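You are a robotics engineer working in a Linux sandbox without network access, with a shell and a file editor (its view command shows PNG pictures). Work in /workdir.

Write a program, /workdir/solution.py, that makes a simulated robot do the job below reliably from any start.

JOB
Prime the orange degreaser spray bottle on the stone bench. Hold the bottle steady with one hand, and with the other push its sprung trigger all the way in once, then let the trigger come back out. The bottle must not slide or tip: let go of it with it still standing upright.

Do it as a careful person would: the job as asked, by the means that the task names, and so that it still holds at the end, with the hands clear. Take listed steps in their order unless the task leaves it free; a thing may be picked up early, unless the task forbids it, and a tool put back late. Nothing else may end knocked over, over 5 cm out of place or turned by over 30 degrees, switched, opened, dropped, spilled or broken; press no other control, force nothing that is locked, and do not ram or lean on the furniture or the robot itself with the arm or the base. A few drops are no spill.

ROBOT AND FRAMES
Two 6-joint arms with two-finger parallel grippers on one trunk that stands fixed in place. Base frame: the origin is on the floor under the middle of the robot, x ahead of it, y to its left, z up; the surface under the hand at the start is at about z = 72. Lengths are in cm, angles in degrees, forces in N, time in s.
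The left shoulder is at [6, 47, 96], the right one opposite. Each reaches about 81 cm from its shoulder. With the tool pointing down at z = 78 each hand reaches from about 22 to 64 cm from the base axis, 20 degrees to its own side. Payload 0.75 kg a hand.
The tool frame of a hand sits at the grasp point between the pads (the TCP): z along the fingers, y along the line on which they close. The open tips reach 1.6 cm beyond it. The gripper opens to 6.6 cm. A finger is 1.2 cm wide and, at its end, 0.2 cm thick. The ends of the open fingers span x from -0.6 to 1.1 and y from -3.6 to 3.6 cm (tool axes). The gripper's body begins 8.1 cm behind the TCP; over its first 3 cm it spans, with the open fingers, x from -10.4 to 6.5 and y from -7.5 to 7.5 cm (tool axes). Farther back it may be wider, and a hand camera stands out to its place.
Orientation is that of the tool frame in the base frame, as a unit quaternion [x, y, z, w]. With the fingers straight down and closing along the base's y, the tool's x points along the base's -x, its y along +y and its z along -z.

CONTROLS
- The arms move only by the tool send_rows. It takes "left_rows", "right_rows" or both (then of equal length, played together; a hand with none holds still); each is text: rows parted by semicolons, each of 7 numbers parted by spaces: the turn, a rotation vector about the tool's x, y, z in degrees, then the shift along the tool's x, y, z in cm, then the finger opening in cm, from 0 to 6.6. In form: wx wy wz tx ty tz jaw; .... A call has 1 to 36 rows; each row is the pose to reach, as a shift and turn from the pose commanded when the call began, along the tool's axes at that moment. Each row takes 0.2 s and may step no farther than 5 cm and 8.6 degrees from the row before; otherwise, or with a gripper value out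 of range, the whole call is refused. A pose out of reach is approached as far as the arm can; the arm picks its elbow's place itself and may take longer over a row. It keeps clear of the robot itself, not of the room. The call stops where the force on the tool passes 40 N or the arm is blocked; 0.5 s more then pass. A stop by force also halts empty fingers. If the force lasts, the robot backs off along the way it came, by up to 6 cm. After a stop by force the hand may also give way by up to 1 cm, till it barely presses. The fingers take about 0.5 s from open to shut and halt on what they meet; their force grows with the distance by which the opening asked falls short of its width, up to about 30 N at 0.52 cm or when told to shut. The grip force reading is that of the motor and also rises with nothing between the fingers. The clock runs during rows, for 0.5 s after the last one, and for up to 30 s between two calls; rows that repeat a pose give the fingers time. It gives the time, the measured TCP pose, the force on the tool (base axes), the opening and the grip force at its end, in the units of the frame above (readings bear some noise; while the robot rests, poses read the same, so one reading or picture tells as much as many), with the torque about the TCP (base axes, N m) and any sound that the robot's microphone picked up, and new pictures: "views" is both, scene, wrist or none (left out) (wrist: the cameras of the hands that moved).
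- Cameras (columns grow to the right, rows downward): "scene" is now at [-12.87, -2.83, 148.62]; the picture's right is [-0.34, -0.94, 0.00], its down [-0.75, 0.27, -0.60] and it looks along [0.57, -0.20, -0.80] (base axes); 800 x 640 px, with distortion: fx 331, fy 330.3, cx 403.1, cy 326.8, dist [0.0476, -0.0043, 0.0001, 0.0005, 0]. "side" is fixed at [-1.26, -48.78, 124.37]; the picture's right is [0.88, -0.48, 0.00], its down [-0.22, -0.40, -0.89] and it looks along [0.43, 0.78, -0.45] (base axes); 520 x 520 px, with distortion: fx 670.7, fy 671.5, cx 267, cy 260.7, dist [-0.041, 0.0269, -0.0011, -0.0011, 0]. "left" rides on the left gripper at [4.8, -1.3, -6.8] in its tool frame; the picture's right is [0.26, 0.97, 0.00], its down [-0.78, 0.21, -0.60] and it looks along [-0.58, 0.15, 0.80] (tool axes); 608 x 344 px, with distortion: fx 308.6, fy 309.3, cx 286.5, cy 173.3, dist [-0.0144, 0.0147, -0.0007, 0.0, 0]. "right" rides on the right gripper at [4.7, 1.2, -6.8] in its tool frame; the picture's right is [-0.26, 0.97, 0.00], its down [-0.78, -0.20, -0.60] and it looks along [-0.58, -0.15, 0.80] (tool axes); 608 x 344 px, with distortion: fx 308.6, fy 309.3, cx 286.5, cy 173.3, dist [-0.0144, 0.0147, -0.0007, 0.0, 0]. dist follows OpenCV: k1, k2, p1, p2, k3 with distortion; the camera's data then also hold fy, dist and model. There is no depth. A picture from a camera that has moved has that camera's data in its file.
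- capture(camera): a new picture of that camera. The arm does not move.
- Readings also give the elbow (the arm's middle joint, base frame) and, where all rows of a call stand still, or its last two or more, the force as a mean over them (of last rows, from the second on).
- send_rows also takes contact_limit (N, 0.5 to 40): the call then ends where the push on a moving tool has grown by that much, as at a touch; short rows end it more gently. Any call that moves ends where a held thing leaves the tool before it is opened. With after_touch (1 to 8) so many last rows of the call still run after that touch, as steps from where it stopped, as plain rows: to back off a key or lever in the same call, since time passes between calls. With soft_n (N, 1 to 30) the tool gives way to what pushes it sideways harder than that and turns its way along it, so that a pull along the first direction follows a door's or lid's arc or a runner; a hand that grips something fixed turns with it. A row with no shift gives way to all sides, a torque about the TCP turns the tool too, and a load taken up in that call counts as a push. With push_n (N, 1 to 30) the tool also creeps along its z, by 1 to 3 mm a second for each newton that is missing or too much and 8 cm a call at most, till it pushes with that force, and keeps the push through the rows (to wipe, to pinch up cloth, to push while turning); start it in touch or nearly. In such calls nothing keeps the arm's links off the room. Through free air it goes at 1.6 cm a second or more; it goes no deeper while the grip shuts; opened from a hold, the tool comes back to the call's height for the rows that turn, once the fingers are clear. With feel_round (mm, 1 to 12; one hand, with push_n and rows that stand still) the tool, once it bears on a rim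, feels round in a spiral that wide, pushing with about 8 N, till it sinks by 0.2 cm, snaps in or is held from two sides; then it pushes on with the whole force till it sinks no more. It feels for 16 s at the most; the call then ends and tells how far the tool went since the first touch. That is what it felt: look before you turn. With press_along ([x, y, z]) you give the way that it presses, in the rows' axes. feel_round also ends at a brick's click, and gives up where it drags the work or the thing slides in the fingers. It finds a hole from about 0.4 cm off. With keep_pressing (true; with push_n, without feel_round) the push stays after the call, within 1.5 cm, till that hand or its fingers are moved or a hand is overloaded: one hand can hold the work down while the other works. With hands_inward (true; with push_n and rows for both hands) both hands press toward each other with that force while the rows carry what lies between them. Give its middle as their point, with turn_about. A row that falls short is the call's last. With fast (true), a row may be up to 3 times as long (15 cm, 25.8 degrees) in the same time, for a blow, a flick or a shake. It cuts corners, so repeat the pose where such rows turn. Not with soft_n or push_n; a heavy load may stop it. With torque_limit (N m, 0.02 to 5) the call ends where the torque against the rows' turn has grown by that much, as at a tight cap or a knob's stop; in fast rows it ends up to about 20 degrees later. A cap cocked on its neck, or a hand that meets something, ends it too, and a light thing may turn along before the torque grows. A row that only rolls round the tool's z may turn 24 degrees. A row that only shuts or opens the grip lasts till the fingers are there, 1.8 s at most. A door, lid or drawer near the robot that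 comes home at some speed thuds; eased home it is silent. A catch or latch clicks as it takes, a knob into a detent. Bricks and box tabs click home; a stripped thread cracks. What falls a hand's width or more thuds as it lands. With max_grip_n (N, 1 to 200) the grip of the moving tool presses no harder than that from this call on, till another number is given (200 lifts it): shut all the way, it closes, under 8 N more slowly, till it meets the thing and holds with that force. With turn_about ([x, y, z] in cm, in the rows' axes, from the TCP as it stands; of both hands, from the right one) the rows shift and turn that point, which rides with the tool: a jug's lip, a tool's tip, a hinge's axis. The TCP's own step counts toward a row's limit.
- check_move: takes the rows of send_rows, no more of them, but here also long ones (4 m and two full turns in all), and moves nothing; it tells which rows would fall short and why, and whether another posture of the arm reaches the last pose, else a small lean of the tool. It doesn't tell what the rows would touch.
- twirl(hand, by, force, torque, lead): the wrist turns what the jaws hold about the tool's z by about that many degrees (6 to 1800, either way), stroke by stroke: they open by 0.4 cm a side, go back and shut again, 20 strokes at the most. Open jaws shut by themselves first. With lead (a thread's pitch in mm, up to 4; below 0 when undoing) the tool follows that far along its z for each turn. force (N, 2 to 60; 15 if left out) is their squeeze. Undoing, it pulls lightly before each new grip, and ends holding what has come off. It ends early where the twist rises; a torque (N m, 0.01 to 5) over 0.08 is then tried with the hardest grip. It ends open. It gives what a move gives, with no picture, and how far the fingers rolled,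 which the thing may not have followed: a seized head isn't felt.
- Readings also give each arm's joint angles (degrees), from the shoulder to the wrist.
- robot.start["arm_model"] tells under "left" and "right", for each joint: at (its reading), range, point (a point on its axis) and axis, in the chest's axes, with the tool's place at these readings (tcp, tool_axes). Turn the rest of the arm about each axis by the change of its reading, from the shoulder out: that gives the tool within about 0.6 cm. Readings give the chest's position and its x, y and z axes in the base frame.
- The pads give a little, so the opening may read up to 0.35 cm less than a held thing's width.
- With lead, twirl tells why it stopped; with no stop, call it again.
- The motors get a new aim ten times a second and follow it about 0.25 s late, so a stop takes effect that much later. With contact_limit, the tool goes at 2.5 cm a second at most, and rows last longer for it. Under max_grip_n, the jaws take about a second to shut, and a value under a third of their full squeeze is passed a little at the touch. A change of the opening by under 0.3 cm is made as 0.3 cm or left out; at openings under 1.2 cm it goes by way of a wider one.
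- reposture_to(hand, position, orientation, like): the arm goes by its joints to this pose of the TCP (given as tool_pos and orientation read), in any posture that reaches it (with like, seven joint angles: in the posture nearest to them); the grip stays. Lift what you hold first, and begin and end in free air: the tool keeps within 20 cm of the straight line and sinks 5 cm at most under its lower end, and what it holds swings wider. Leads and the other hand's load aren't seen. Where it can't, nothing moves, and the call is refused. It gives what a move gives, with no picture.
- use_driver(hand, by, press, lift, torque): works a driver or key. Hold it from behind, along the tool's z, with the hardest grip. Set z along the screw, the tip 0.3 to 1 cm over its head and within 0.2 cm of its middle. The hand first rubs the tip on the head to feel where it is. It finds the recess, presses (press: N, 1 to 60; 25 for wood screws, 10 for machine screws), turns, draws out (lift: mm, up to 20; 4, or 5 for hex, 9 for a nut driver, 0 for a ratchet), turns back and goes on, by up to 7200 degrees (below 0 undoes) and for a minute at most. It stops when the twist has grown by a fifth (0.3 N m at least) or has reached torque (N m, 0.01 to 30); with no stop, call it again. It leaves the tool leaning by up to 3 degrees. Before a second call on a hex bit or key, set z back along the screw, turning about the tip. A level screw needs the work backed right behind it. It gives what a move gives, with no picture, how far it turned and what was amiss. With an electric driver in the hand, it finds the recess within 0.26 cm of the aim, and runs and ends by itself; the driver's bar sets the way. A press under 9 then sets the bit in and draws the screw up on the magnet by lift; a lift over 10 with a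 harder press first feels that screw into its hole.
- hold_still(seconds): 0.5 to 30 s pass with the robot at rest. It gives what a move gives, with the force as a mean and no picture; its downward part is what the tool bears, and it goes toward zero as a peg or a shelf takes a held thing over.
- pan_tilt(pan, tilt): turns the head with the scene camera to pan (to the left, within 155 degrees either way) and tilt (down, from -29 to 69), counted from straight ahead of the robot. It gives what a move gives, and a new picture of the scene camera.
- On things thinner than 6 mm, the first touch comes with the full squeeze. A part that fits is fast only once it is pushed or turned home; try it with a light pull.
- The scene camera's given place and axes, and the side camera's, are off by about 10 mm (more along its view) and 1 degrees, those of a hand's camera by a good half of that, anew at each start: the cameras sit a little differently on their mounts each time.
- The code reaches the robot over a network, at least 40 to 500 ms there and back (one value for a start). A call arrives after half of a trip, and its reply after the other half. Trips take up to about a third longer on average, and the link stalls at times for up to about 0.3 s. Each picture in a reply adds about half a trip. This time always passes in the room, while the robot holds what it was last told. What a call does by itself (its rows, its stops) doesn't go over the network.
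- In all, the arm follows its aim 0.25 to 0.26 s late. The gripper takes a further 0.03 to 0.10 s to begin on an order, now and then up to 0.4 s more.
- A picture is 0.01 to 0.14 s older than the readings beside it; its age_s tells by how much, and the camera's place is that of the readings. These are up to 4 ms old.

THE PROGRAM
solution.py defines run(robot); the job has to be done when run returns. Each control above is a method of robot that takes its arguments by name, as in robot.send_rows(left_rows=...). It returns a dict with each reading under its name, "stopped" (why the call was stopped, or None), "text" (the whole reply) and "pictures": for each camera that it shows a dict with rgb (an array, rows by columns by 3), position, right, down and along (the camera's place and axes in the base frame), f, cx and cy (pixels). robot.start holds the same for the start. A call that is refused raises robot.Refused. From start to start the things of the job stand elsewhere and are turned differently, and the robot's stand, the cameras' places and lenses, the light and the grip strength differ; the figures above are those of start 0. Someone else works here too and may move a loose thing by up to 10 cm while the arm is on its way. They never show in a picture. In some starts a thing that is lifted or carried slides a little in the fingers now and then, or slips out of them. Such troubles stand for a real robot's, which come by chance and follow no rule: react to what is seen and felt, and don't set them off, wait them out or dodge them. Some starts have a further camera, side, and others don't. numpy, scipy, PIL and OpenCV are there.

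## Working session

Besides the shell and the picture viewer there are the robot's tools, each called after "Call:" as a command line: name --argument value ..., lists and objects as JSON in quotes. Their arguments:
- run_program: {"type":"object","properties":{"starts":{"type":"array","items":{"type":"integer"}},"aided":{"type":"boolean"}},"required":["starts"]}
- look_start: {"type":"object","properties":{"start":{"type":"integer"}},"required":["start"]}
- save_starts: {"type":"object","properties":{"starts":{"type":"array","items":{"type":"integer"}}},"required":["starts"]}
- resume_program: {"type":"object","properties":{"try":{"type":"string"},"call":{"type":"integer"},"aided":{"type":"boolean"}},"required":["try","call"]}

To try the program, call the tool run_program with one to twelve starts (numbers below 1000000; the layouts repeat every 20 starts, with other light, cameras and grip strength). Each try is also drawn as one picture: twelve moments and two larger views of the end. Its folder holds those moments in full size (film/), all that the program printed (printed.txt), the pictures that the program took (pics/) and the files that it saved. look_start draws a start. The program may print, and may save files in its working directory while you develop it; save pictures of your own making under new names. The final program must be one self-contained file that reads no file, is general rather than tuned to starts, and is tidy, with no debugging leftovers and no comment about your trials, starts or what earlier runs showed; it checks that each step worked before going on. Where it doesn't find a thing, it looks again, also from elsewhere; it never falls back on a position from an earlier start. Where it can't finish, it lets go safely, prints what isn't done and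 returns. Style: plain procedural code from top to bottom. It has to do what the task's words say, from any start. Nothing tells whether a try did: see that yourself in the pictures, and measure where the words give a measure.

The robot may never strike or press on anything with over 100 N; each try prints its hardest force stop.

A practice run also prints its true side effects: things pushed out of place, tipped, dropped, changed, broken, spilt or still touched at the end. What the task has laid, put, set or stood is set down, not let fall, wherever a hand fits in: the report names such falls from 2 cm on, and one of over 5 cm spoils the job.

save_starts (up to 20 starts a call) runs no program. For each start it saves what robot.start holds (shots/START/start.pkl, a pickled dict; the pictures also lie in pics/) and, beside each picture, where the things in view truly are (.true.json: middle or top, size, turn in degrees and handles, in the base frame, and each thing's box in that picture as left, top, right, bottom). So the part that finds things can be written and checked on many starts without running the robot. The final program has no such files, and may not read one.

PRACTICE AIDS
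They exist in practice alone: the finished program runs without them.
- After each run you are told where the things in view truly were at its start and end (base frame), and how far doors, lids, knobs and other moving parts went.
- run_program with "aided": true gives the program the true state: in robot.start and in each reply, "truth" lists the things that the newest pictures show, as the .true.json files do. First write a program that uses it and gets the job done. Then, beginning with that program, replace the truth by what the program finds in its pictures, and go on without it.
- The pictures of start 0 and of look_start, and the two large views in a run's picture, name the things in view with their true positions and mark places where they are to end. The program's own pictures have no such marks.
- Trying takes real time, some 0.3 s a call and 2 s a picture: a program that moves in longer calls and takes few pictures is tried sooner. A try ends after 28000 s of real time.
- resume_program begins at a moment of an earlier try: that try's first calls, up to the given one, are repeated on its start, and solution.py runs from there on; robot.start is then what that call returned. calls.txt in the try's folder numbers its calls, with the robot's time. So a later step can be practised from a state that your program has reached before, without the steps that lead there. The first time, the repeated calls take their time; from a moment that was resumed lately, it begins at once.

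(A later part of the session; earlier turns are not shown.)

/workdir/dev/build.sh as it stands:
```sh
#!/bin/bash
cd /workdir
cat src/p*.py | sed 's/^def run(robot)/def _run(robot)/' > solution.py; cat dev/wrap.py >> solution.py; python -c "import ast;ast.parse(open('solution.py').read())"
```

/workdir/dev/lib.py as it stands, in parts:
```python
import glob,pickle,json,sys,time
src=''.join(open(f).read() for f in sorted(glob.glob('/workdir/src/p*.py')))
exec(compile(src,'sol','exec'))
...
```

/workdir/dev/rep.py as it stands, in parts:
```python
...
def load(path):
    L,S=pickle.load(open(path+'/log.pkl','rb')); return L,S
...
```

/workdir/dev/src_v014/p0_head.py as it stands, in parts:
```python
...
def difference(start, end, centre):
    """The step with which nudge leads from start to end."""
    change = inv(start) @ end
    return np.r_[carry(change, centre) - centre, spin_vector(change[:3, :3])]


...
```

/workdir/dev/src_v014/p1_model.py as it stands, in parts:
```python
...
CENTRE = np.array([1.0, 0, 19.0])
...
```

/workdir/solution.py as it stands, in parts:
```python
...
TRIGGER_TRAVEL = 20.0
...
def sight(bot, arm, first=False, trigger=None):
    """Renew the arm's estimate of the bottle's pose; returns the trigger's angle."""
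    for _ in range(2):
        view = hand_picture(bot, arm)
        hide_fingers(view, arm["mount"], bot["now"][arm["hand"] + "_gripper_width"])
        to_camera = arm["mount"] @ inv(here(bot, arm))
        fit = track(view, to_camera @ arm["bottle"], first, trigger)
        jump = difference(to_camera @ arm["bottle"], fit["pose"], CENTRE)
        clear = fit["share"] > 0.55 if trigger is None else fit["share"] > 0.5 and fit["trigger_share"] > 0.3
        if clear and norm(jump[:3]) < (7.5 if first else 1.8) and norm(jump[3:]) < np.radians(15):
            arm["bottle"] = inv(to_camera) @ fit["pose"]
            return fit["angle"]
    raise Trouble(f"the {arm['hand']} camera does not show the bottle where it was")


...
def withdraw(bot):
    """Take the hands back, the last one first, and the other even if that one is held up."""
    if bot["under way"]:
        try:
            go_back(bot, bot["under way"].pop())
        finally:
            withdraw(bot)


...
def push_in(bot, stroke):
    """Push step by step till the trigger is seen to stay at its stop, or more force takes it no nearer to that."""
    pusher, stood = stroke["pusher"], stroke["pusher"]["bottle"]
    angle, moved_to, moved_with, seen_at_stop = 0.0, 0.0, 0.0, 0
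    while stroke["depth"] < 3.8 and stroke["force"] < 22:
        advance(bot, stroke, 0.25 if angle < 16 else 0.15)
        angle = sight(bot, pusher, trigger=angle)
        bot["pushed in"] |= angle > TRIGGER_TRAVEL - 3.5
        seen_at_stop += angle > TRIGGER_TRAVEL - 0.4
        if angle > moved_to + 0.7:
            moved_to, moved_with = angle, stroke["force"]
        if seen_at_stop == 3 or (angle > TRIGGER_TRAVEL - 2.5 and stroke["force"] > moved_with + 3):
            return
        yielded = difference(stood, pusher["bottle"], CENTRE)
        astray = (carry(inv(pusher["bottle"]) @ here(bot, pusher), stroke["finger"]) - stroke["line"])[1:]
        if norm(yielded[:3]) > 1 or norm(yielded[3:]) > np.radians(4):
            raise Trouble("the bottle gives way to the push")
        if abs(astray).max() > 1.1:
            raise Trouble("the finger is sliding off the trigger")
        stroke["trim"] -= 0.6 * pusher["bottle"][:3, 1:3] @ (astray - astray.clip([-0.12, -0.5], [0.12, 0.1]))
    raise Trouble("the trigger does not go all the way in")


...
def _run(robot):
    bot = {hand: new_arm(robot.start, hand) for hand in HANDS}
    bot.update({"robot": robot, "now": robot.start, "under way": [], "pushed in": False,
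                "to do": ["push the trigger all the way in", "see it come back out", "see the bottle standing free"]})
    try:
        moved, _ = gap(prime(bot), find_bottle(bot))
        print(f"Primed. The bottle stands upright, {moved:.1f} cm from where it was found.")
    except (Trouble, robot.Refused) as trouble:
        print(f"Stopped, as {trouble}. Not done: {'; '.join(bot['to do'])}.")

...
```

```bash
cd /workdir/dev && cat > t40.py <<'EOF'
from rep import *
J=[];K=[]
for path in sorted(glob.glob('/workdir/runs/*/log.pkl')):
    run=path.split('/')[-2]
    if run[:3] in ('013',) or int(run[:3])<9: continue
    L,S=load(path[:-8]); seen=set()
    for s in S:
        if 'first' not in s or s['share']<.55: continue
        d=difference(s['expected'],s['pose'],CENTRE); x=(round(norm(d[:3]),1),round(np.degrees(norm(d[3:])),1),run,s['hand'][0],s['call'])
        if s['first']:
            if s['hand'] not in seen: J.append(x); seen.add(s['hand'])
        else: K.append(x)
for A in (J,K):
    print(len(A),np.percentile([a[0] for a in A],[50,90]),np.percentile([a[1] for a in A],[50,90]))
    print([(float(a[0]),)+a[2:] for a in sorted(A)[-6:]]); print([(float(a[1]),)+a[2:] for a in sorted(A,key=lambda a:a[1])[-6:]])
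EOF
python t40.py
```

```text
116 [2.2  3.65] [3.9 7. ]
[(4.2, '016_start5157', 'l', 10), (4.4, '010_start15', 'l', 10), (4.6, '016_start5023', 'l', 10), (4.7, '015_start4147', 'l', 10), (5.7, '015_start4063', 'l', 10), (6.4, '016_start4063', 'l', 10)]
[(8.1, '016_start5052', 'l', 25), (8.4, '015_start4147', 'l', 10), (8.5, '010_start12', 'l', 26), (8.6, '016_start5157', 'r', 31), (8.7, '012_start57', 'r', 28), (8.9, '010_start17', 'r', 28)]
1705 [0.1 0.3] [0.2 0.6]
[(0.9, '016_start5003', 'l', 12), (0.9, '012_start106', 'l', 12), (0.9, '012_start57', 'l', 12), (0.9, '015_start4147', 'l', 12), (1.2, '010_start15', 'r', 30), (1.3, '016_start5115', 'r', 27)]
[(2.2, '009_start7', 'r', 165), (2.2, '009_start9', 'r', 68), (2.6, '009_start4', 'l', 78), (3.2, '009_start4', 'l', 74), (3.3, '009_start4', 'l', 94), (4.8, '009_start9', 'r', 76)]
```

```bash
cd /workdir && python - <<'EOF'
import glob
def rep(old,new):
    fs=[p for p in glob.glob('/workdir/src/p*.py') if old in open(p).read()]; assert len(fs)==1,(old,fs)
    s=open(fs[0]).read(); assert s.count(old)==1; open(fs[0],'w').write(s.replace(old,new))
rep('''        seen_at_stop += angle > TRIGGER_TRAVEL - 0.4
        if angle > moved_to + 0.7:
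            moved_to, moved_with = angle, stroke["force"]
''','''        if angle > moved_to + 0.7:
            moved_to, moved_with, seen_at_stop = angle, stroke["force"], 0
        seen_at_stop += angle > TRIGGER_TRAVEL - 0.4
''')
rep('''        jump = difference(to_camera @ arm["bottle"], fit["pose"], CENTRE)
''','''        jump = difference(to_camera @ arm["bottle"], fit["pose"], CENTRE) / bot["leeway"]
''')
rep('''            if bot["under way"]:
                bot["under way"][-1]["source"]["cost"] += 0.3
''','''            bot["leeway"] += 0.2  # the bottle is looked for anew, so a second miss lies with the cameras
            if bot["under way"]:
                bot["under way"][-1]["source"]["cost"] += 0.3
''')
rep('''"under way": [], "pushed in": False,''','''"under way": [], "pushed in": False, "leeway": 1.0,''')
EOF
cat src/p*.py > solution.py && python -m pyflakes solution.py 2>/dev/null; awk 'length>120' solution.py; python -c "import ast;ast.parse(open('solution.py').read())"; wc -l solution.py; diff <(cat dev/src_v014/p*.py) solution.py
```

```text
892 solution.py
152,156c152,156
<     pixels = rgb[::4, ::4].reshape(-1, 3) + 1
<     pixels = pixels[pixels.sum(1) >= 0.8 * np.median(pixels.sum(1))]
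<     cast = np.clip(3 * np.median(pixels / pixels.sum(1, keepdims=True), axis=0), 0.85, 1.15)
<     r, g, b = cv2.split(rgb / cast.astype(np.float32))
<     chroma, hue = (r - b) / (np.minimum(r + b, 200) + 30), (g - b) / np.maximum(r - b, 1)
---
>     light = np.log((rgb + 20) / (270 - rgb))  # roughly undoes the camera's tone curve, so that glare keeps its hue
>     pixels = light[::4, ::4].reshape(-1, 3)
>     pixels = pixels[pixels.mean(1) >= np.median(pixels.mean(1)) - 0.4]
>     r, g, b = cv2.split(light - np.median(pixels - pixels.mean(1, keepdims=True), axis=0).clip(-0.4, 0.4))
>     hue = (g - b) / np.maximum(r - b, 0.01)
159c159
<                 orange=np.clip((chroma - 0.09) / 0.16, 0, 1) * np.clip((hue - 0.1) / 0.12, 0, 1),
---
>                 orange=np.clip((r - b - 0.29) / 0.5, 0, 1) * np.clip((hue - 0.1) / 0.12, 0, 1),
355,356c355,357
<         expected = match_orange(view, expected, 140, (0.75, 0.87, 1, 1.13, 1.27))
<         spread, angles = [2, 2, 2, 0.06, 0.06, 0.08, 0.01], [0]
---
>         guesses = [(match_orange(view, frame(spin([0, 0, roll]), [0, 0, 0]) @ expected, 140,
>                                  (0.75, 0.87, 1, 1.13, 1.27)), 0) for roll in (0, -0.1, 0.1)]
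>         spread = [2, 2, 2, 0.06, 0.06, 0.08, 0.01]
358c359
<         spread, angles = [0.5] * 3 + [0.015] * 3 + [0.01], [0]
---
>         guesses, spread = [(expected, 0)], [0.5] * 3 + [0.015] * 3 + [0.01]
360,361c361,362
<         spread, angles = [0.3] * 3 + [0.008] * 3 + [10], trigger + np.array([-4, 0, 4, 8])
<     return max((fit_outline(view, expected, angle, spread, reaches) for angle in angles
---
>         guesses, spread = [(expected, trigger + more) for more in (-4, 0, 4, 8)], [0.3] * 3 + [0.008] * 3 + [10]
>     return max((fit_outline(view, pose, angle, spread, reaches) for pose, angle in guesses
711c712
<         jump = difference(to_camera @ arm["bottle"], fit["pose"], CENTRE)
---
>         jump = difference(to_camera @ arm["bottle"], fit["pose"], CENTRE) / bot["leeway"]
815d815
<         seen_at_stop += angle > TRIGGER_TRAVEL - 0.4
817c817,818
<             moved_to, moved_with = angle, stroke["force"]
---
>             moved_to, moved_with, seen_at_stop = angle, stroke["force"], 0
>         seen_at_stop += angle > TRIGGER_TRAVEL - 0.4
875a877
>             bot["leeway"] += 0.2  # the bottle is looked for anew, so a second miss lies with the cameras
884c886
<     bot.update({"robot": robot, "now": robot.start, "under way": [], "pushed in": False,
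---
>     bot.update({"robot": robot, "now": robot.start, "under way": [], "pushed in": False, "leeway": 1.0,
```

```bash
cd /workdir && sed -i 's/# the bottle is looked for anew, so a second miss lies with the cameras/# the cameras may disagree about its place by more than was allowed for/; s/disagree about its place by more than was allowed for/disagree by more than was allowed for/' src/p5_task.py && cat src/p*.py > solution.py && awk 'length>120' solution.py && tail -42 solution.py && cp -r src dev/src_v017 && md5sum solution.py
```

```text
    if sight(bot, push["arm"], trigger=2) > 2.5:
        raise Trouble("the trigger stays in")
    bot["to do"].remove("see it come back out")


# ---------------------------------------------------------------- the job

def prime(bot):
    """Hold, push and let go; returns where the bottle was found. After a hitch the hands back off and it begins
    anew, by another way if there is a good one, unless the trigger has already been in."""
    arms, grips, pushes = [bot[hand] for hand in HANDS], all_grips(), all_pushes()
    for arm in arms:
        park(bot, arm)
        calibrate(bot, arm)
    for tries_left in range(4, -1, -1):
        bottle = find_bottle(bot)
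        try:
            grip, _ = best_pair(rate_all(arms, bottle, grips), rate_all(arms, bottle, pushes))
            held = take_hold(bot, grip, bottle)
            _, push = best_pair([grip], rate_all(arms, held, pushes))
            work_trigger(bot, grip["arm"], push, held)
            return bottle
        except Trouble as trouble:
            if not tries_left or bot["pushed in"]:
                raise
            print(f"Beginning anew, as {trouble}.")
            bot["leeway"] += 0.2  # the cameras may disagree by more than was allowed for
            if bot["under way"]:
                bot["under way"][-1]["source"]["cost"] += 0.3
        finally:
            withdraw(bot)


def run(robot):
    bot = {hand: new_arm(robot.start, hand) for hand in HANDS}
    bot.update({"robot": robot, "now": robot.start, "under way": [], "pushed in": False, "leeway": 1.0,
                "to do": ["push the trigger all the way in", "see it come back out", "see the bottle standing free"]})
    try:
        moved, _ = gap(prime(bot), find_bottle(bot))
        print(f"Primed. The bottle stands upright, {moved:.1f} cm from where it was found.")
    except (Trouble, robot.Refused) as trouble:
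        print(f"Stopped, as {trouble}. Not done: {'; '.join(bot['to do'])}.")
383b512b5f923b216c1e77577c61ba1f  solution.py
```

Call:
run_program --starts '[7010,7131,7252,7373,7494,7615,7736,7857,7978,8099]'

```text
start 7010: the program ran to its end; ended at 171 s after 91 calls; force stops 0; side effects: none; picture: runs/017_start7010/film.png
truly, at the start (base frame, cm): degreaser spray middle [36.4, 0.7, 83.2], turned 38.0 degrees; degreaser spray trigger middle [34.0, -1.2, 90.0], turned to -0.0 degrees (shut 0.0, open 20.0); cover bolt middle [50.0, 30.4, 72.4], turned -26.0 degrees; flat screwdriver middle [59.8, 11.0, 73.1], turned -24.0 degrees; bent holding rod middle [58.9, 25.6, 72.3], turned -152.0 degrees; cover bolt middle [52.0, 37.4, 72.4], turned 51.0 degrees; pliers middle [56.7, -1.8, 72.8], turned 160.0 degrees; flywheel nut middle [57.5, 33.5, 72.5], turned -70.0 degrees; small ring spanner middle [59.9, 1.8, 72.4], turned 157.0 degrees; long ring spanner middle [62.7, 3.2, 72.4], turned 156.0 degrees; puller bolt middle [70.5, 22.5, 77.9], turned to 0.0 degrees (shut 0.0, open 1440.0); puller spindle middle [70.5, 22.5, 75.6], slid to 0.0 (shut 0.0, open 0.6); short t-spanner middle [68.2, 16.4, 73.0], turned -117.0 degrees; flywheel puller middle [70.5, 22.5, 74.0], turned -90.0 degrees; long t-spanner middle [67.5, 14.2, 72.7], turned -115.0 degrees
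truly, at the end (base frame, cm): degreaser spray middle [36.3, 0.5, 83.2], turned 42.0 degrees; degreaser spray trigger middle [34.0, -1.5, 90.0], turned to -0.0 degrees (shut 0.0, open 20.0); cover bolt middle [50.0, 30.4, 72.4], turned -26.0 degrees; cover bolt middle [52.0, 37.4, 72.4], turned 51.0 degrees
truly, parts that move: degreaser spray trigger turns from 0 (shut) to 20 (open) degrees: -0 at the start, -0 to 20 on the way, -0 at the end; puller bolt turns from 0 (shut) to 1440 (open) degrees: 0 at the start, 0 to 0 on the way, 0 at the end; puller spindle slides from 0 (shut) to 6 (open) mm: 0 at the start, 0 to 0 on the way, 0 at the end
Primed. The bottle stands upright, 0.5 cm from where it was found.

start 7131: the program ran to its end; ended at 167 s after 81 calls; force stops 0; side effects: none; picture: runs/017_start7131/film.png
truly, at the start (base frame, cm): degreaser spray middle [35.0, 16.6, 83.2], turned -7.0 degrees; degreaser spray trigger middle [31.9, 17.0, 90.0], turned to -0.0 degrees (shut 0.0, open 20.0); cover bolt middle [52.0, 37.4, 72.4], turned 51.0 degrees; cover bolt middle [50.0, 30.4, 72.4], turned -26.0 degrees; flywheel nut middle [57.5, 33.5, 72.5], turned -70.0 degrees; magneto cover middle [66.0, 49.3, 74.6], turned -104.0 degrees; bent holding rod middle [58.9, 25.6, 72.3], turned -152.0 degrees; cover bolt middle [50.6, 63.9, 72.4], turned -9.0 degrees; pliers middle [56.7, -1.8, 72.8], turned 160.0 degrees; cover bolt middle [55.0, 66.8, 72.4], turned -49.0 degrees; flat screwdriver middle [59.8, 11.0, 73.1], turned -24.0 degrees; small ring spanner middle [59.9, 1.8, 72.4], turned 157.0 degrees; puller bolt middle [70.5, 22.5, 77.9], turned to 0.0 degrees (shut 0.0, open 1440.0); long ring spanner middle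 [62.7, 3.2, 72.4], turned 156.0 degrees; puller spindle middle [70.5, 22.5, 75.6], slid to 0.0 (shut 0.0, open 0.6); flywheel puller middle [70.5, 22.5, 74.0], turned -90.0 degrees
truly, at the end (base frame, cm): degreaser spray middle [34.9, 16.9, 83.2], turned -6.0 degrees; degreaser spray trigger middle [31.9, 17.2, 90.0], turned to -0.0 degrees (shut 0.0, open 20.0); cover bolt middle [50.0, 30.4, 72.4], turned -26.0 degrees; cover bolt middle [52.0, 37.4, 72.4], turned 51.0 degrees
truly, parts that move: degreaser spray trigger turns from 0 (shut) to 20 (open) degrees: -0 at the start, -0 to 20 on the way, -0 at the end; puller bolt turns from 0 (shut) to 1440 (open) degrees: 0 at the start, 0 to 0 on the way, 0 at the end; puller spindle slides from 0 (shut) to 6 (open) mm: 0 at the start, 0 to 0 on the way, 0 at the end
Primed. The bottle stands upright, 0.3 cm from where it was found.

start 7252: the program ran to its end; ended at 141 s after 87 calls; force stops 0; side effects: none; picture: runs/017_start7252/film.png
truly, at the start (base frame, cm): degreaser spray middle [35.2, 5.7, 83.2], turned -42.0 degrees; degreaser spray trigger middle [32.9, 7.7, 90.0], turned to -0.0 degrees (shut 0.0, open 20.0); cover bolt middle [50.0, 25.4, 72.4], turned -26.0 degrees; cover bolt middle [52.0, 32.4, 72.4], turned 51.0 degrees; pliers middle [56.7, -6.8, 72.8], turned 160.0 degrees; flywheel nut middle [57.5, 28.5, 72.5], turned -70.0 degrees; bent holding rod middle [58.9, 20.6, 72.3], turned -152.0 degrees; small ring spanner middle [59.8, -3.3, 72.4], turned 157.0 degrees; flat screwdriver middle [59.8, 6.0, 73.1], turned -24.0 degrees; long ring spanner middle [62.7, -1.8, 72.4], turned 156.0 degrees; puller bolt middle [70.5, 17.5, 77.9], turned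 to 0.0 degrees (shut 0.0, open 1440.0); puller spindle middle [70.5, 17.5, 75.6], slid to 0.0 (shut 0.0, open 0.6); flywheel puller middle [70.5, 17.5, 74.0], turned -90.0 degrees; short t-spanner middle [68.2, 11.4, 73.0], turned -117.0 degrees
truly, at the end (base frame, cm): degreaser spray middle [35.0, 5.7, 83.2], turned -42.0 degrees; degreaser spray trigger middle [32.8, 7.7, 90.0], turned to -0.0 degrees (shut 0.0, open 20.0); cover bolt middle [52.0, 32.4, 72.4], turned 51.0 degrees; cover bolt middle [50.0, 25.4, 72.4], turned -26.0 degrees
truly, parts that move: degreaser spray trigger turns from 0 (shut) to 20 (open) degrees: -0 at the start, -0 to 20 on the way, -0 at the end; puller bolt turns from 0 (shut) to 1440 (open) degrees: 0 at the start, 0 to 0 on the way, 0 at the end; puller spindle slides from 0 (shut) to 6 (open) mm: 0 at the start, 0 to 0 on the way, 0 at the end
Primed. The bottle stands upright, 0.1 cm from where it was found.

start 7373: the program ran to its end; ended at 139 s after 79 calls; force stops 0; side effects: none; picture: runs/017_start7373/film.png
truly, at the start (base frame, cm): degreaser spray middle [39.9, -3.9, 83.2], turned -167.0 degrees; degreaser spray trigger middle [42.9, -3.2, 90.0], turned to -0.0 degrees (shut 0.0, open 20.0); cover bolt middle [50.0, 25.4, 72.4], turned -26.0 degrees; pliers middle [56.7, -6.8, 72.8], turned 160.0 degrees; flat screwdriver middle [59.8, 6.0, 73.1], turned -24.0 degrees; cover bolt middle [52.0, 32.4, 72.4], turned 51.0 degrees; small ring spanner middle [59.9, -3.2, 72.4], turned 157.0 degrees; bent holding rod middle [58.9, 20.6, 72.3], turned -152.0 degrees; flywheel nut middle [57.5, 28.5, 72.5], turned -70.0 degrees; long ring spanner middle [62.7, -1.8, 72.4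], turned 156.0 degrees; puller bolt middle [70.5, 17.5, 77.9], turned to 0.0 degrees (shut 0.0, open 1440.0)
truly, at the end (base frame, cm): degreaser spray middle [39.9, -4.1, 83.2], turned -168.0 degrees; degreaser spray trigger middle [42.8, -3.4, 90.0], turned to -0.0 degrees (shut 0.0, open 20.0); cover bolt middle [52.0, 32.4, 72.4], turned 51.0 degrees; cover bolt middle [50.0, 25.4, 72.4], turned -26.0 degrees
truly, parts that move: degreaser spray trigger turns from 0 (shut) to 20 (open) degrees: -0 at the start, -0 to 20 on the way, -0 at the end; puller bolt turns from 0 (shut) to 1440 (open) degrees: 0 at the start, 0 to 0 on the way, 0 at the end
Primed. The bottle stands upright, 0.2 cm from where it was found.

start 7494: the program ran to its end; ended at 139 s after 88 calls; force stops 0; side effects: none; picture: runs/017_start7494/film.png
truly, at the start (base frame, cm): degreaser spray middle [35.6, -7.6, 83.2], turned -22.0 degrees; degreaser spray trigger middle [32.8, -6.4, 90.0], turned to -0.0 degrees (shut 0.0, open 20.0); flat screwdriver middle [59.8, 6.0, 73.1], turned -24.0 degrees; cover bolt middle [50.0, 25.4, 72.4], turned -26.0 degrees; pliers middle [56.7, -6.8, 72.8], turned 160.0 degrees; small ring spanner middle [59.8, -3.3, 72.4], turned 157.0 degrees; long ring spanner middle [62.7, -1.8, 72.4], turned 156.0 degrees; bent holding rod middle [58.9, 20.6, 72.3], turned -152.0 degrees; cover bolt middle [52.0, 32.4, 72.4], turned 51.0 degrees; flywheel nut middle [57.5, 28.5, 72.5], turned -70.0 degrees; puller bolt middle [70.5, 17.5, 77.9], turned to 0.0 degrees (shut 0.0, open 1440.0); short t-spanner middle [68.2, 11.4, 73.0], turned -117.0 degrees; puller spindle middle [70.5, 17.5, 75.6], slid to 0.0 (shut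 0.0, open 0.6); long t-spanner middle [67.5, 9.1, 72.7], turned -115.0 degrees; flywheel puller middle [70.5, 17.5, 74.0], turned -90.0 degrees
truly, at the end (base frame, cm): degreaser spray middle [35.6, -7.6, 83.2], turned -23.0 degrees; degreaser spray trigger middle [32.8, -6.3, 90.0], turned to -0.0 degrees (shut 0.0, open 20.0); cover bolt middle [52.0, 32.4, 72.4], turned 51.0 degrees; cover bolt middle [50.0, 25.4, 72.4], turned -26.0 degrees
truly, parts that move: degreaser spray trigger turns from 0 (shut) to 20 (open) degrees: -0 at the start, -0 to 20 on the way, -0 at the end; puller bolt turns from 0 (shut) to 1440 (open) degrees: 0 at the start, 0 to 0 on the way, 0 at the end; puller spindle slides from 0 (shut) to 6 (open) mm: 0 at the start, 0 to 0 on the way, 0 at the end
Primed. The bottle stands upright, 0.0 cm from where it was found.

start 7615: the program ran to its end; ended at 149 s after 97 calls; force stops 0; side effects: none; picture: runs/017_start7615/film.png
truly, at the start (base frame, cm): degreaser spray middle [36.8, -9.5, 83.2], turned 107.0 degrees; degreaser spray trigger middle [37.8, -12.4, 90.0], turned to -0.0 degrees (shut 0.0, open 20.0); flat screwdriver middle [59.8, 6.0, 73.1], turned -24.0 degrees; pliers middle [56.7, -6.8, 72.8], turned 160.0 degrees; small ring spanner middle [59.8, -3.3, 72.4], turned 157.0 degrees; cover bolt middle [50.0, 25.4, 72.4], turned -26.0 degrees; long ring spanner middle [62.7, -1.8, 72.4], turned 156.0 degrees; bent holding rod middle [58.9, 20.6, 72.3], turned -152.0 degrees; cover bolt middle [52.0, 32.4, 72.4], turned 51.0 degrees; flywheel nut middle [57.5, 28.5, 72.5], turned -70.0 degrees; puller bolt middle [70.5, 17.5, 77.9], turned to 0.0 degrees (shut 0.0, open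 1440.0); short t-spanner middle [68.2, 11.4, 73.0], turned -117.0 degrees; long t-spanner middle [67.5, 9.1, 72.7], turned -115.0 degrees; puller spindle middle [70.5, 17.5, 75.6], slid to 0.0 (shut 0.0, open 0.6); flywheel puller middle [70.5, 17.5, 74.0], turned -90.0 degrees
truly, at the end (base frame, cm): degreaser spray middle [36.7, -9.4, 83.2], turned 107.0 degrees; degreaser spray trigger middle [37.6, -12.3, 90.0], turned to -0.0 degrees (shut 0.0, open 20.0); cover bolt middle [52.0, 32.4, 72.4], turned 51.0 degrees; cover bolt middle [50.0, 25.4, 72.4], turned -26.0 degrees
truly, parts that move: degreaser spray trigger turns from 0 (shut) to 20 (open) degrees: -0 at the start, -0 to 20 on the way, -0 at the end; puller bolt turns from 0 (shut) to 1440 (open) degrees: 0 at the start, 0 to 0 on the way, 0 at the end; puller spindle slides from 0 (shut) to 6 (open) mm: 0 at the start, 0 to 0 on the way, 0 at the end
Primed. The bottle stands upright, 0.2 cm from where it was found.

start 7736: the program ran to its end; ended at 143 s after 86 calls; force stops 0; side effects: none; picture: runs/017_start7736/film.png
truly, at the start (base frame, cm): degreaser spray middle [33.2, -15.2, 83.2], turned -78.0 degrees; degreaser spray trigger middle [32.6, -12.2, 90.0], turned to -0.0 degrees (shut 0.0, open 20.0); flat screwdriver middle [54.8, 1.0, 73.1], turned -24.0 degrees; pliers middle [51.7, -11.8, 72.8], turned 160.0 degrees; small ring spanner middle [54.9, -8.2, 72.4], turned 157.0 degrees; cover bolt middle [45.0, 20.4, 72.4], turned -26.0 degrees; long ring spanner middle [57.7, -6.8, 72.4], turned 156.0 degrees; bent holding rod middle [53.9, 15.6, 72.3], turned -152.0 degrees; flywheel nut middle [52.5, 23.5, 72.5], turned -70.0 degrees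; puller bolt middle [65.5, 12.5, 77.9], turned to 0.0 degrees (shut 0.0, open 1440.0); cover bolt middle [47.0, 27.4, 72.4], turned 51.0 degrees; short t-spanner middle [63.2, 6.4, 73.0], turned -117.0 degrees; puller spindle middle [65.5, 12.5, 75.6], slid to 0.0 (shut 0.0, open 0.6); long t-spanner middle [62.5, 4.2, 72.7], turned -115.0 degrees; flywheel puller middle [65.5, 12.5, 74.0], turned -90.0 degrees
truly, at the end (base frame, cm): degreaser spray middle [33.2, -15.3, 83.2], turned -79.0 degrees; degreaser spray trigger middle [32.6, -12.3, 90.0], turned to -0.0 degrees (shut 0.0, open 20.0); cover bolt middle [45.6, 53.9, 72.4], turned -9.0 degrees; cover bolt middle [47.0, 27.4, 72.4], turned 51.0 degrees; cover bolt middle [45.0, 20.4, 72.4], turned -26.0 degrees; cover bolt middle [50.0, 56.8, 72.4], turned -49.0 degrees
truly, parts that move: degreaser spray trigger turns from 0 (shut) to 20 (open) degrees: -0 at the start, -0 to 20 on the way, -0 at the end; puller bolt turns from 0 (shut) to 1440 (open) degrees: 0 at the start, 0 to 0 on the way, 0 at the end; puller spindle slides from 0 (shut) to 6 (open) mm: 0 at the start, 0 to 0 on the way, 0 at the end
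Primed. The bottle stands upright, 0.2 cm from where it was found.

start 7857: the program ran to its end; ended at 169 s after 96 calls; force stops 0; side effects: none; picture: runs/017_start7857/film.png
truly, at the start (base frame, cm): degreaser spray middle [40.9, 6.3, 83.2], turned 15.0 degrees; degreaser spray trigger middle [37.9, 5.5, 90.0], turned to -0.0 degrees (shut 0.0, open 20.0); cover bolt middle [55.0, 30.4, 72.4], turned -26.0 degrees; cover bolt middle [57.0, 37.4, 72.4], turned 51.0 degrees; flywheel nut middle [62.5, 33.5, 72.5], turned -70.0 degrees; bent holding rod middle [63.9, 25.6, 72.3], turned -152.0 degrees; flat screwdriver middle [64.8, 11.0, 73.1], turned -24.0 degrees; puller bolt middle [75.5, 22.5, 77.9], turned to 0.0 degrees (shut 0.0, open 1440.0); puller spindle middle [75.5, 22.5, 75.6], slid to 0.0 (shut 0.0, open 0.6); small ring spanner middle [64.9, 1.8, 72.4], turned 157.0 degrees; flywheel puller middle [75.5, 22.5, 74.0], turned -90.0 degrees; pliers middle [61.7, -1.8, 72.8], turned 160.0 degrees; long ring spanner middle [67.7, 3.2, 72.4], turned 156.0 degrees; short t-spanner middle [73.2, 16.4, 73.0], turned -117.0 degrees; magneto cover middle [71.0, 49.3, 74.6], turned -104.0 degrees; long t-spanner middle [72.5, 14.2, 72.7], turned -115.0 degrees
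truly, at the end (base frame, cm): degreaser spray middle [40.6, 5.9, 83.2], turned 23.0 degrees; degreaser spray trigger middle [37.8, 4.7, 90.0], turned to -0.0 degrees (shut 0.0, open 20.0)
truly, parts that move: degreaser spray trigger turns from 0 (shut) to 20 (open) degrees: -0 at the start, -0 to 20 on the way, -0 at the end; puller bolt turns from 0 (shut) to 1440 (open) degrees: 0 at the start, 0 to 0 on the way, 0 at the end; puller spindle slides from 0 (shut) to 6 (open) mm: 0 at the start, 0 to 0 on the way, 0 at the end
Primed. The bottle stands upright, 0.2 cm from where it was found.

start 7978: the program ran to its end; ended at 160 s after 79 calls; force stops 0; side effects: none; picture: runs/017_start7978/film.png
truly, at the start (base frame, cm): degreaser spray middle [34.5, -3.0, 83.2], turned 43.0 degrees; degreaser spray trigger middle [32.3, -5.1, 90.0], turned to -0.0 degrees (shut 0.0, open 20.0); cover bolt middle [50.0, 20.4, 72.4], turned -26.0 degrees; pliers middle [56.7, -11.8, 72.8], turned 160.0 degrees; small ring spanner middle [59.8, -8.3, 72.4], turned 157.0 degrees; cover bolt middle [52.0, 27.4, 72.4], turned 51.0 degrees; long ring spanner middle [62.7, -6.8, 72.4], turned 156.0 degrees; flywheel nut middle [57.5, 23.5, 72.5], turned -70.0 degrees; bent holding rod middle [58.9, 15.6, 72.3], turned -152.0 degrees; flat screwdriver middle [59.8, 1.0, 73.1], turned -24.0 degrees
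truly, at the end (base frame, cm): degreaser spray middle [34.4, -2.9, 83.2], turned 44.0 degrees; degreaser spray trigger middle [32.2, -5.1, 90.0], turned to -0.0 degrees (shut 0.0, open 20.0); cover bolt middle [50.6, 53.9, 72.4], turned -9.0 degrees; cover bolt middle [52.0, 27.4, 72.4], turned 51.0 degrees
truly, parts that move: degreaser spray trigger turns from 0 (shut) to 20 (open) degrees: -0 at the start, -0 to 20 on the way, -0 at the end; puller bolt turns from 0 (shut) to 1440 (open) degrees: 0 at the start, 0 to 0 on the way, 0 at the end; puller spindle slides from 0 (shut) to 6 (open) mm: 0 at the start, 0 to 0 on the way, 0 at the end
Primed. The bottle stands upright, 0.2 cm from where it was found.

start 8099: the program ran to its end; ended at 164 s after 93 calls; force stops 0; side effects: none; picture: runs/017_start8099/film.png
truly, at the start (base frame, cm): degreaser spray middle [41.2, 10.8, 83.2], turned 118.0 degrees; degreaser spray trigger middle [42.6, 8.1, 90.0], turned to -0.0 degrees (shut 0.0, open 20.0); cover bolt middle [50.0, 25.4, 72.4], turned -26.0 degrees; cover bolt middle [52.0, 32.4, 72.4], turned 51.0 degrees; flywheel nut middle [57.5, 28.5, 72.5], turned -70.0 degrees; bent holding rod middle [58.9, 20.6, 72.3], turned -152.0 degrees; magneto cover middle [66.0, 44.3, 74.6], turned -104.0 degrees; puller bolt middle [70.5, 17.5, 77.9], turned to 0.0 degrees (shut 0.0, open 1440.0); flat screwdriver middle [59.8, 6.0, 73.1], turned -24.0 degrees; pliers middle [56.7, -6.8, 72.8], turned 160.0 degrees; puller spindle middle [70.5, 17.5, 75.6], slid to 0.0 (shut 0.0, open 0.6); flywheel puller middle [70.5, 17.5, 74.0], turned -90.0 degrees; small ring spanner middle [59.8, -3.3, 72.4], turned 157.0 degrees; cover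 bolt middle [50.6, 58.9, 72.4], turned -9.0 degrees; short t-spanner middle [68.2, 11.4, 73.0], turned -117.0 degrees; long ring spanner middle [62.7, -1.8, 72.4], turned 156.0 degrees
truly, at the end (base frame, cm): degreaser spray middle [41.2, 11.0, 83.2], turned 118.0 degrees; degreaser spray trigger middle [42.6, 8.3, 90.0], turned to -0.0 degrees (shut 0.0, open 20.0); cover bolt middle [52.0, 32.4, 72.4], turned 51.0 degrees; cover bolt middle [50.0, 25.4, 72.4], turned -26.0 degrees
truly, parts that move: degreaser spray trigger turns from 0 (shut) to 20 (open) degrees: -0 at the start, -0 to 20 on the way, -0 at the end; puller bolt turns from 0 (shut) to 1440 (open) degrees: 0 at the start, 0 to 0 on the way, 0 at the end; puller spindle slides from 0 (shut) to 6 (open) mm: 0 at the start, 0 to 0 on the way, 0 at the end
Primed. The bottle stands upright, 0.2 cm from where it was found.
```

```bash
cd /workdir && cp solution.py dev/final_017.py && bash dev/build.sh && ls runs/017_start7857/pics | grep png | tr '\n' ' '
```

```text
000_left.png 000_right.png 000_scene.png 000_side.png 003_left.png 007_right.png 008_scene.png 011_left.png 013_left.png 016_left.png 019_left.png 021_left.png 024_left.png 026_left.png 033_right.png 035_right.png 038_right.png 040_right.png 043_right.png 045_right.png 049_right.png 051_right.png 054_right.png 056_right.png 059_right.png 061_right.png 064_right.png 066_right.png 069_right.png 071_right.png 074_right.png 076_right.png 079_right.png 081_right.png 084_right.png 086_right.png 089_right.png 091_right.png 093_right.png 103_right.png 119_scene.png 
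```

Call:
run_program --starts '[7857,7010]' --aided true

```text
start 7857: the program ran to its end; ended at 160 s after 94 calls; force stops 0; side effects: none; picture: runs/018_start7857/film.png
truly, at the start (base frame, cm): degreaser spray middle [40.9, 6.3, 83.2], turned 15.0 degrees; degreaser spray trigger middle [37.9, 5.5, 90.0], turned to -0.0 degrees (shut 0.0, open 20.0); cover bolt middle [55.0, 30.4, 72.4], turned -26.0 degrees; cover bolt middle [57.0, 37.4, 72.4], turned 51.0 degrees; flywheel nut middle [62.5, 33.5, 72.5], turned -70.0 degrees; bent holding rod middle [63.9, 25.6, 72.3], turned -152.0 degrees; flat screwdriver middle [64.8, 11.0, 73.1], turned -24.0 degrees; puller bolt middle [75.5, 22.5, 77.9], turned to 0.0 degrees (shut 0.0, open 1440.0); puller spindle middle [75.5, 22.5, 75.6], slid to 0.0 (shut 0.0, open 0.6); small ring spanner middle [64.9, 1.8, 72.4], turned 157.0 degrees; flywheel puller middle [75.5, 22.5, 74.0], turned -90.0 degrees; pliers middle [61.7, -1.8, 72.8], turned 160.0 degrees; long ring spanner middle [67.7, 3.2, 72.4], turned 156.0 degrees; short t-spanner middle [73.2, 16.4, 73.0], turned -117.0 degrees; magneto cover middle [71.0, 49.3, 74.6], turned -104.0 degrees; long t-spanner middle [72.5, 14.2, 72.7], turned -115.0 degrees
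truly, at the end (base frame, cm): degreaser spray middle [40.6, 5.9, 83.2], turned 26.0 degrees; degreaser spray trigger middle [37.8, 4.5, 90.0], turned to -0.0 degrees (shut 0.0, open 20.0)
truly, parts that move: degreaser spray trigger turns from 0 (shut) to 20 (open) degrees: -0 at the start, -0 to 20 on the way, -0 at the end; puller bolt turns from 0 (shut) to 1440 (open) degrees: 0 at the start, 0 to 0 on the way, 0 at the end; puller spindle slides from 0 (shut) to 6 (open) mm: 0 at the start, 0 to 0 on the way, 0 at the end
Stopped, as the right camera does not show the bottle where it was. Not done: see it come back out; see the bottle standing free.

start 7010: the program ran to its end; ended at 164 s after 91 calls; force stops 0; side effects: none; picture: runs/018_start7010/film.png
truly, at the start (base frame, cm): degreaser spray middle [36.4, 0.7, 83.2], turned 38.0 degrees; degreaser spray trigger middle [34.0, -1.2, 90.0], turned to -0.0 degrees (shut 0.0, open 20.0); cover bolt middle [50.0, 30.4, 72.4], turned -26.0 degrees; flat screwdriver middle [59.8, 11.0, 73.1], turned -24.0 degrees; bent holding rod middle [58.9, 25.6, 72.3], turned -152.0 degrees; cover bolt middle [52.0, 37.4, 72.4], turned 51.0 degrees; pliers middle [56.7, -1.8, 72.8], turned 160.0 degrees; flywheel nut middle [57.5, 33.5, 72.5], turned -70.0 degrees; small ring spanner middle [59.9, 1.8, 72.4], turned 157.0 degrees; long ring spanner middle [62.7, 3.2, 72.4], turned 156.0 degrees; puller bolt middle [70.5, 22.5, 77.9], turned to 0.0 degrees (shut 0.0, open 1440.0); puller spindle middle [70.5, 22.5, 75.6], slid to 0.0 (shut 0.0, open 0.6); short t-spanner middle [68.2, 16.4, 73.0], turned -117.0 degrees; flywheel puller middle [70.5, 22.5, 74.0], turned -90.0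 degrees; long t-spanner middle [67.5, 14.2, 72.7], turned -115.0 degrees
truly, at the end (base frame, cm): degreaser spray middle [36.3, 0.6, 83.2], turned 41.0 degrees; degreaser spray trigger middle [34.0, -1.4, 90.0], turned to -0.0 degrees (shut 0.0, open 20.0); cover bolt middle [50.0, 30.4, 72.4], turned -26.0 degrees; cover bolt middle [52.0, 37.4, 72.4], turned 51.0 degrees
truly, parts that move: degreaser spray trigger turns from 0 (shut) to 20 (open) degrees: -0 at the start, -0 to 20 on the way, -0 at the end; puller bolt turns from 0 (shut) to 1440 (open) degrees: 0 at the start, 0 to 0 on the way, 0 at the end; puller spindle slides from 0 (shut) to 6 (open) mm: 0 at the start, 0 to 0 on the way, 0 at the end
Primed. The bottle stands upright, 0.3 cm from where it was found.
```

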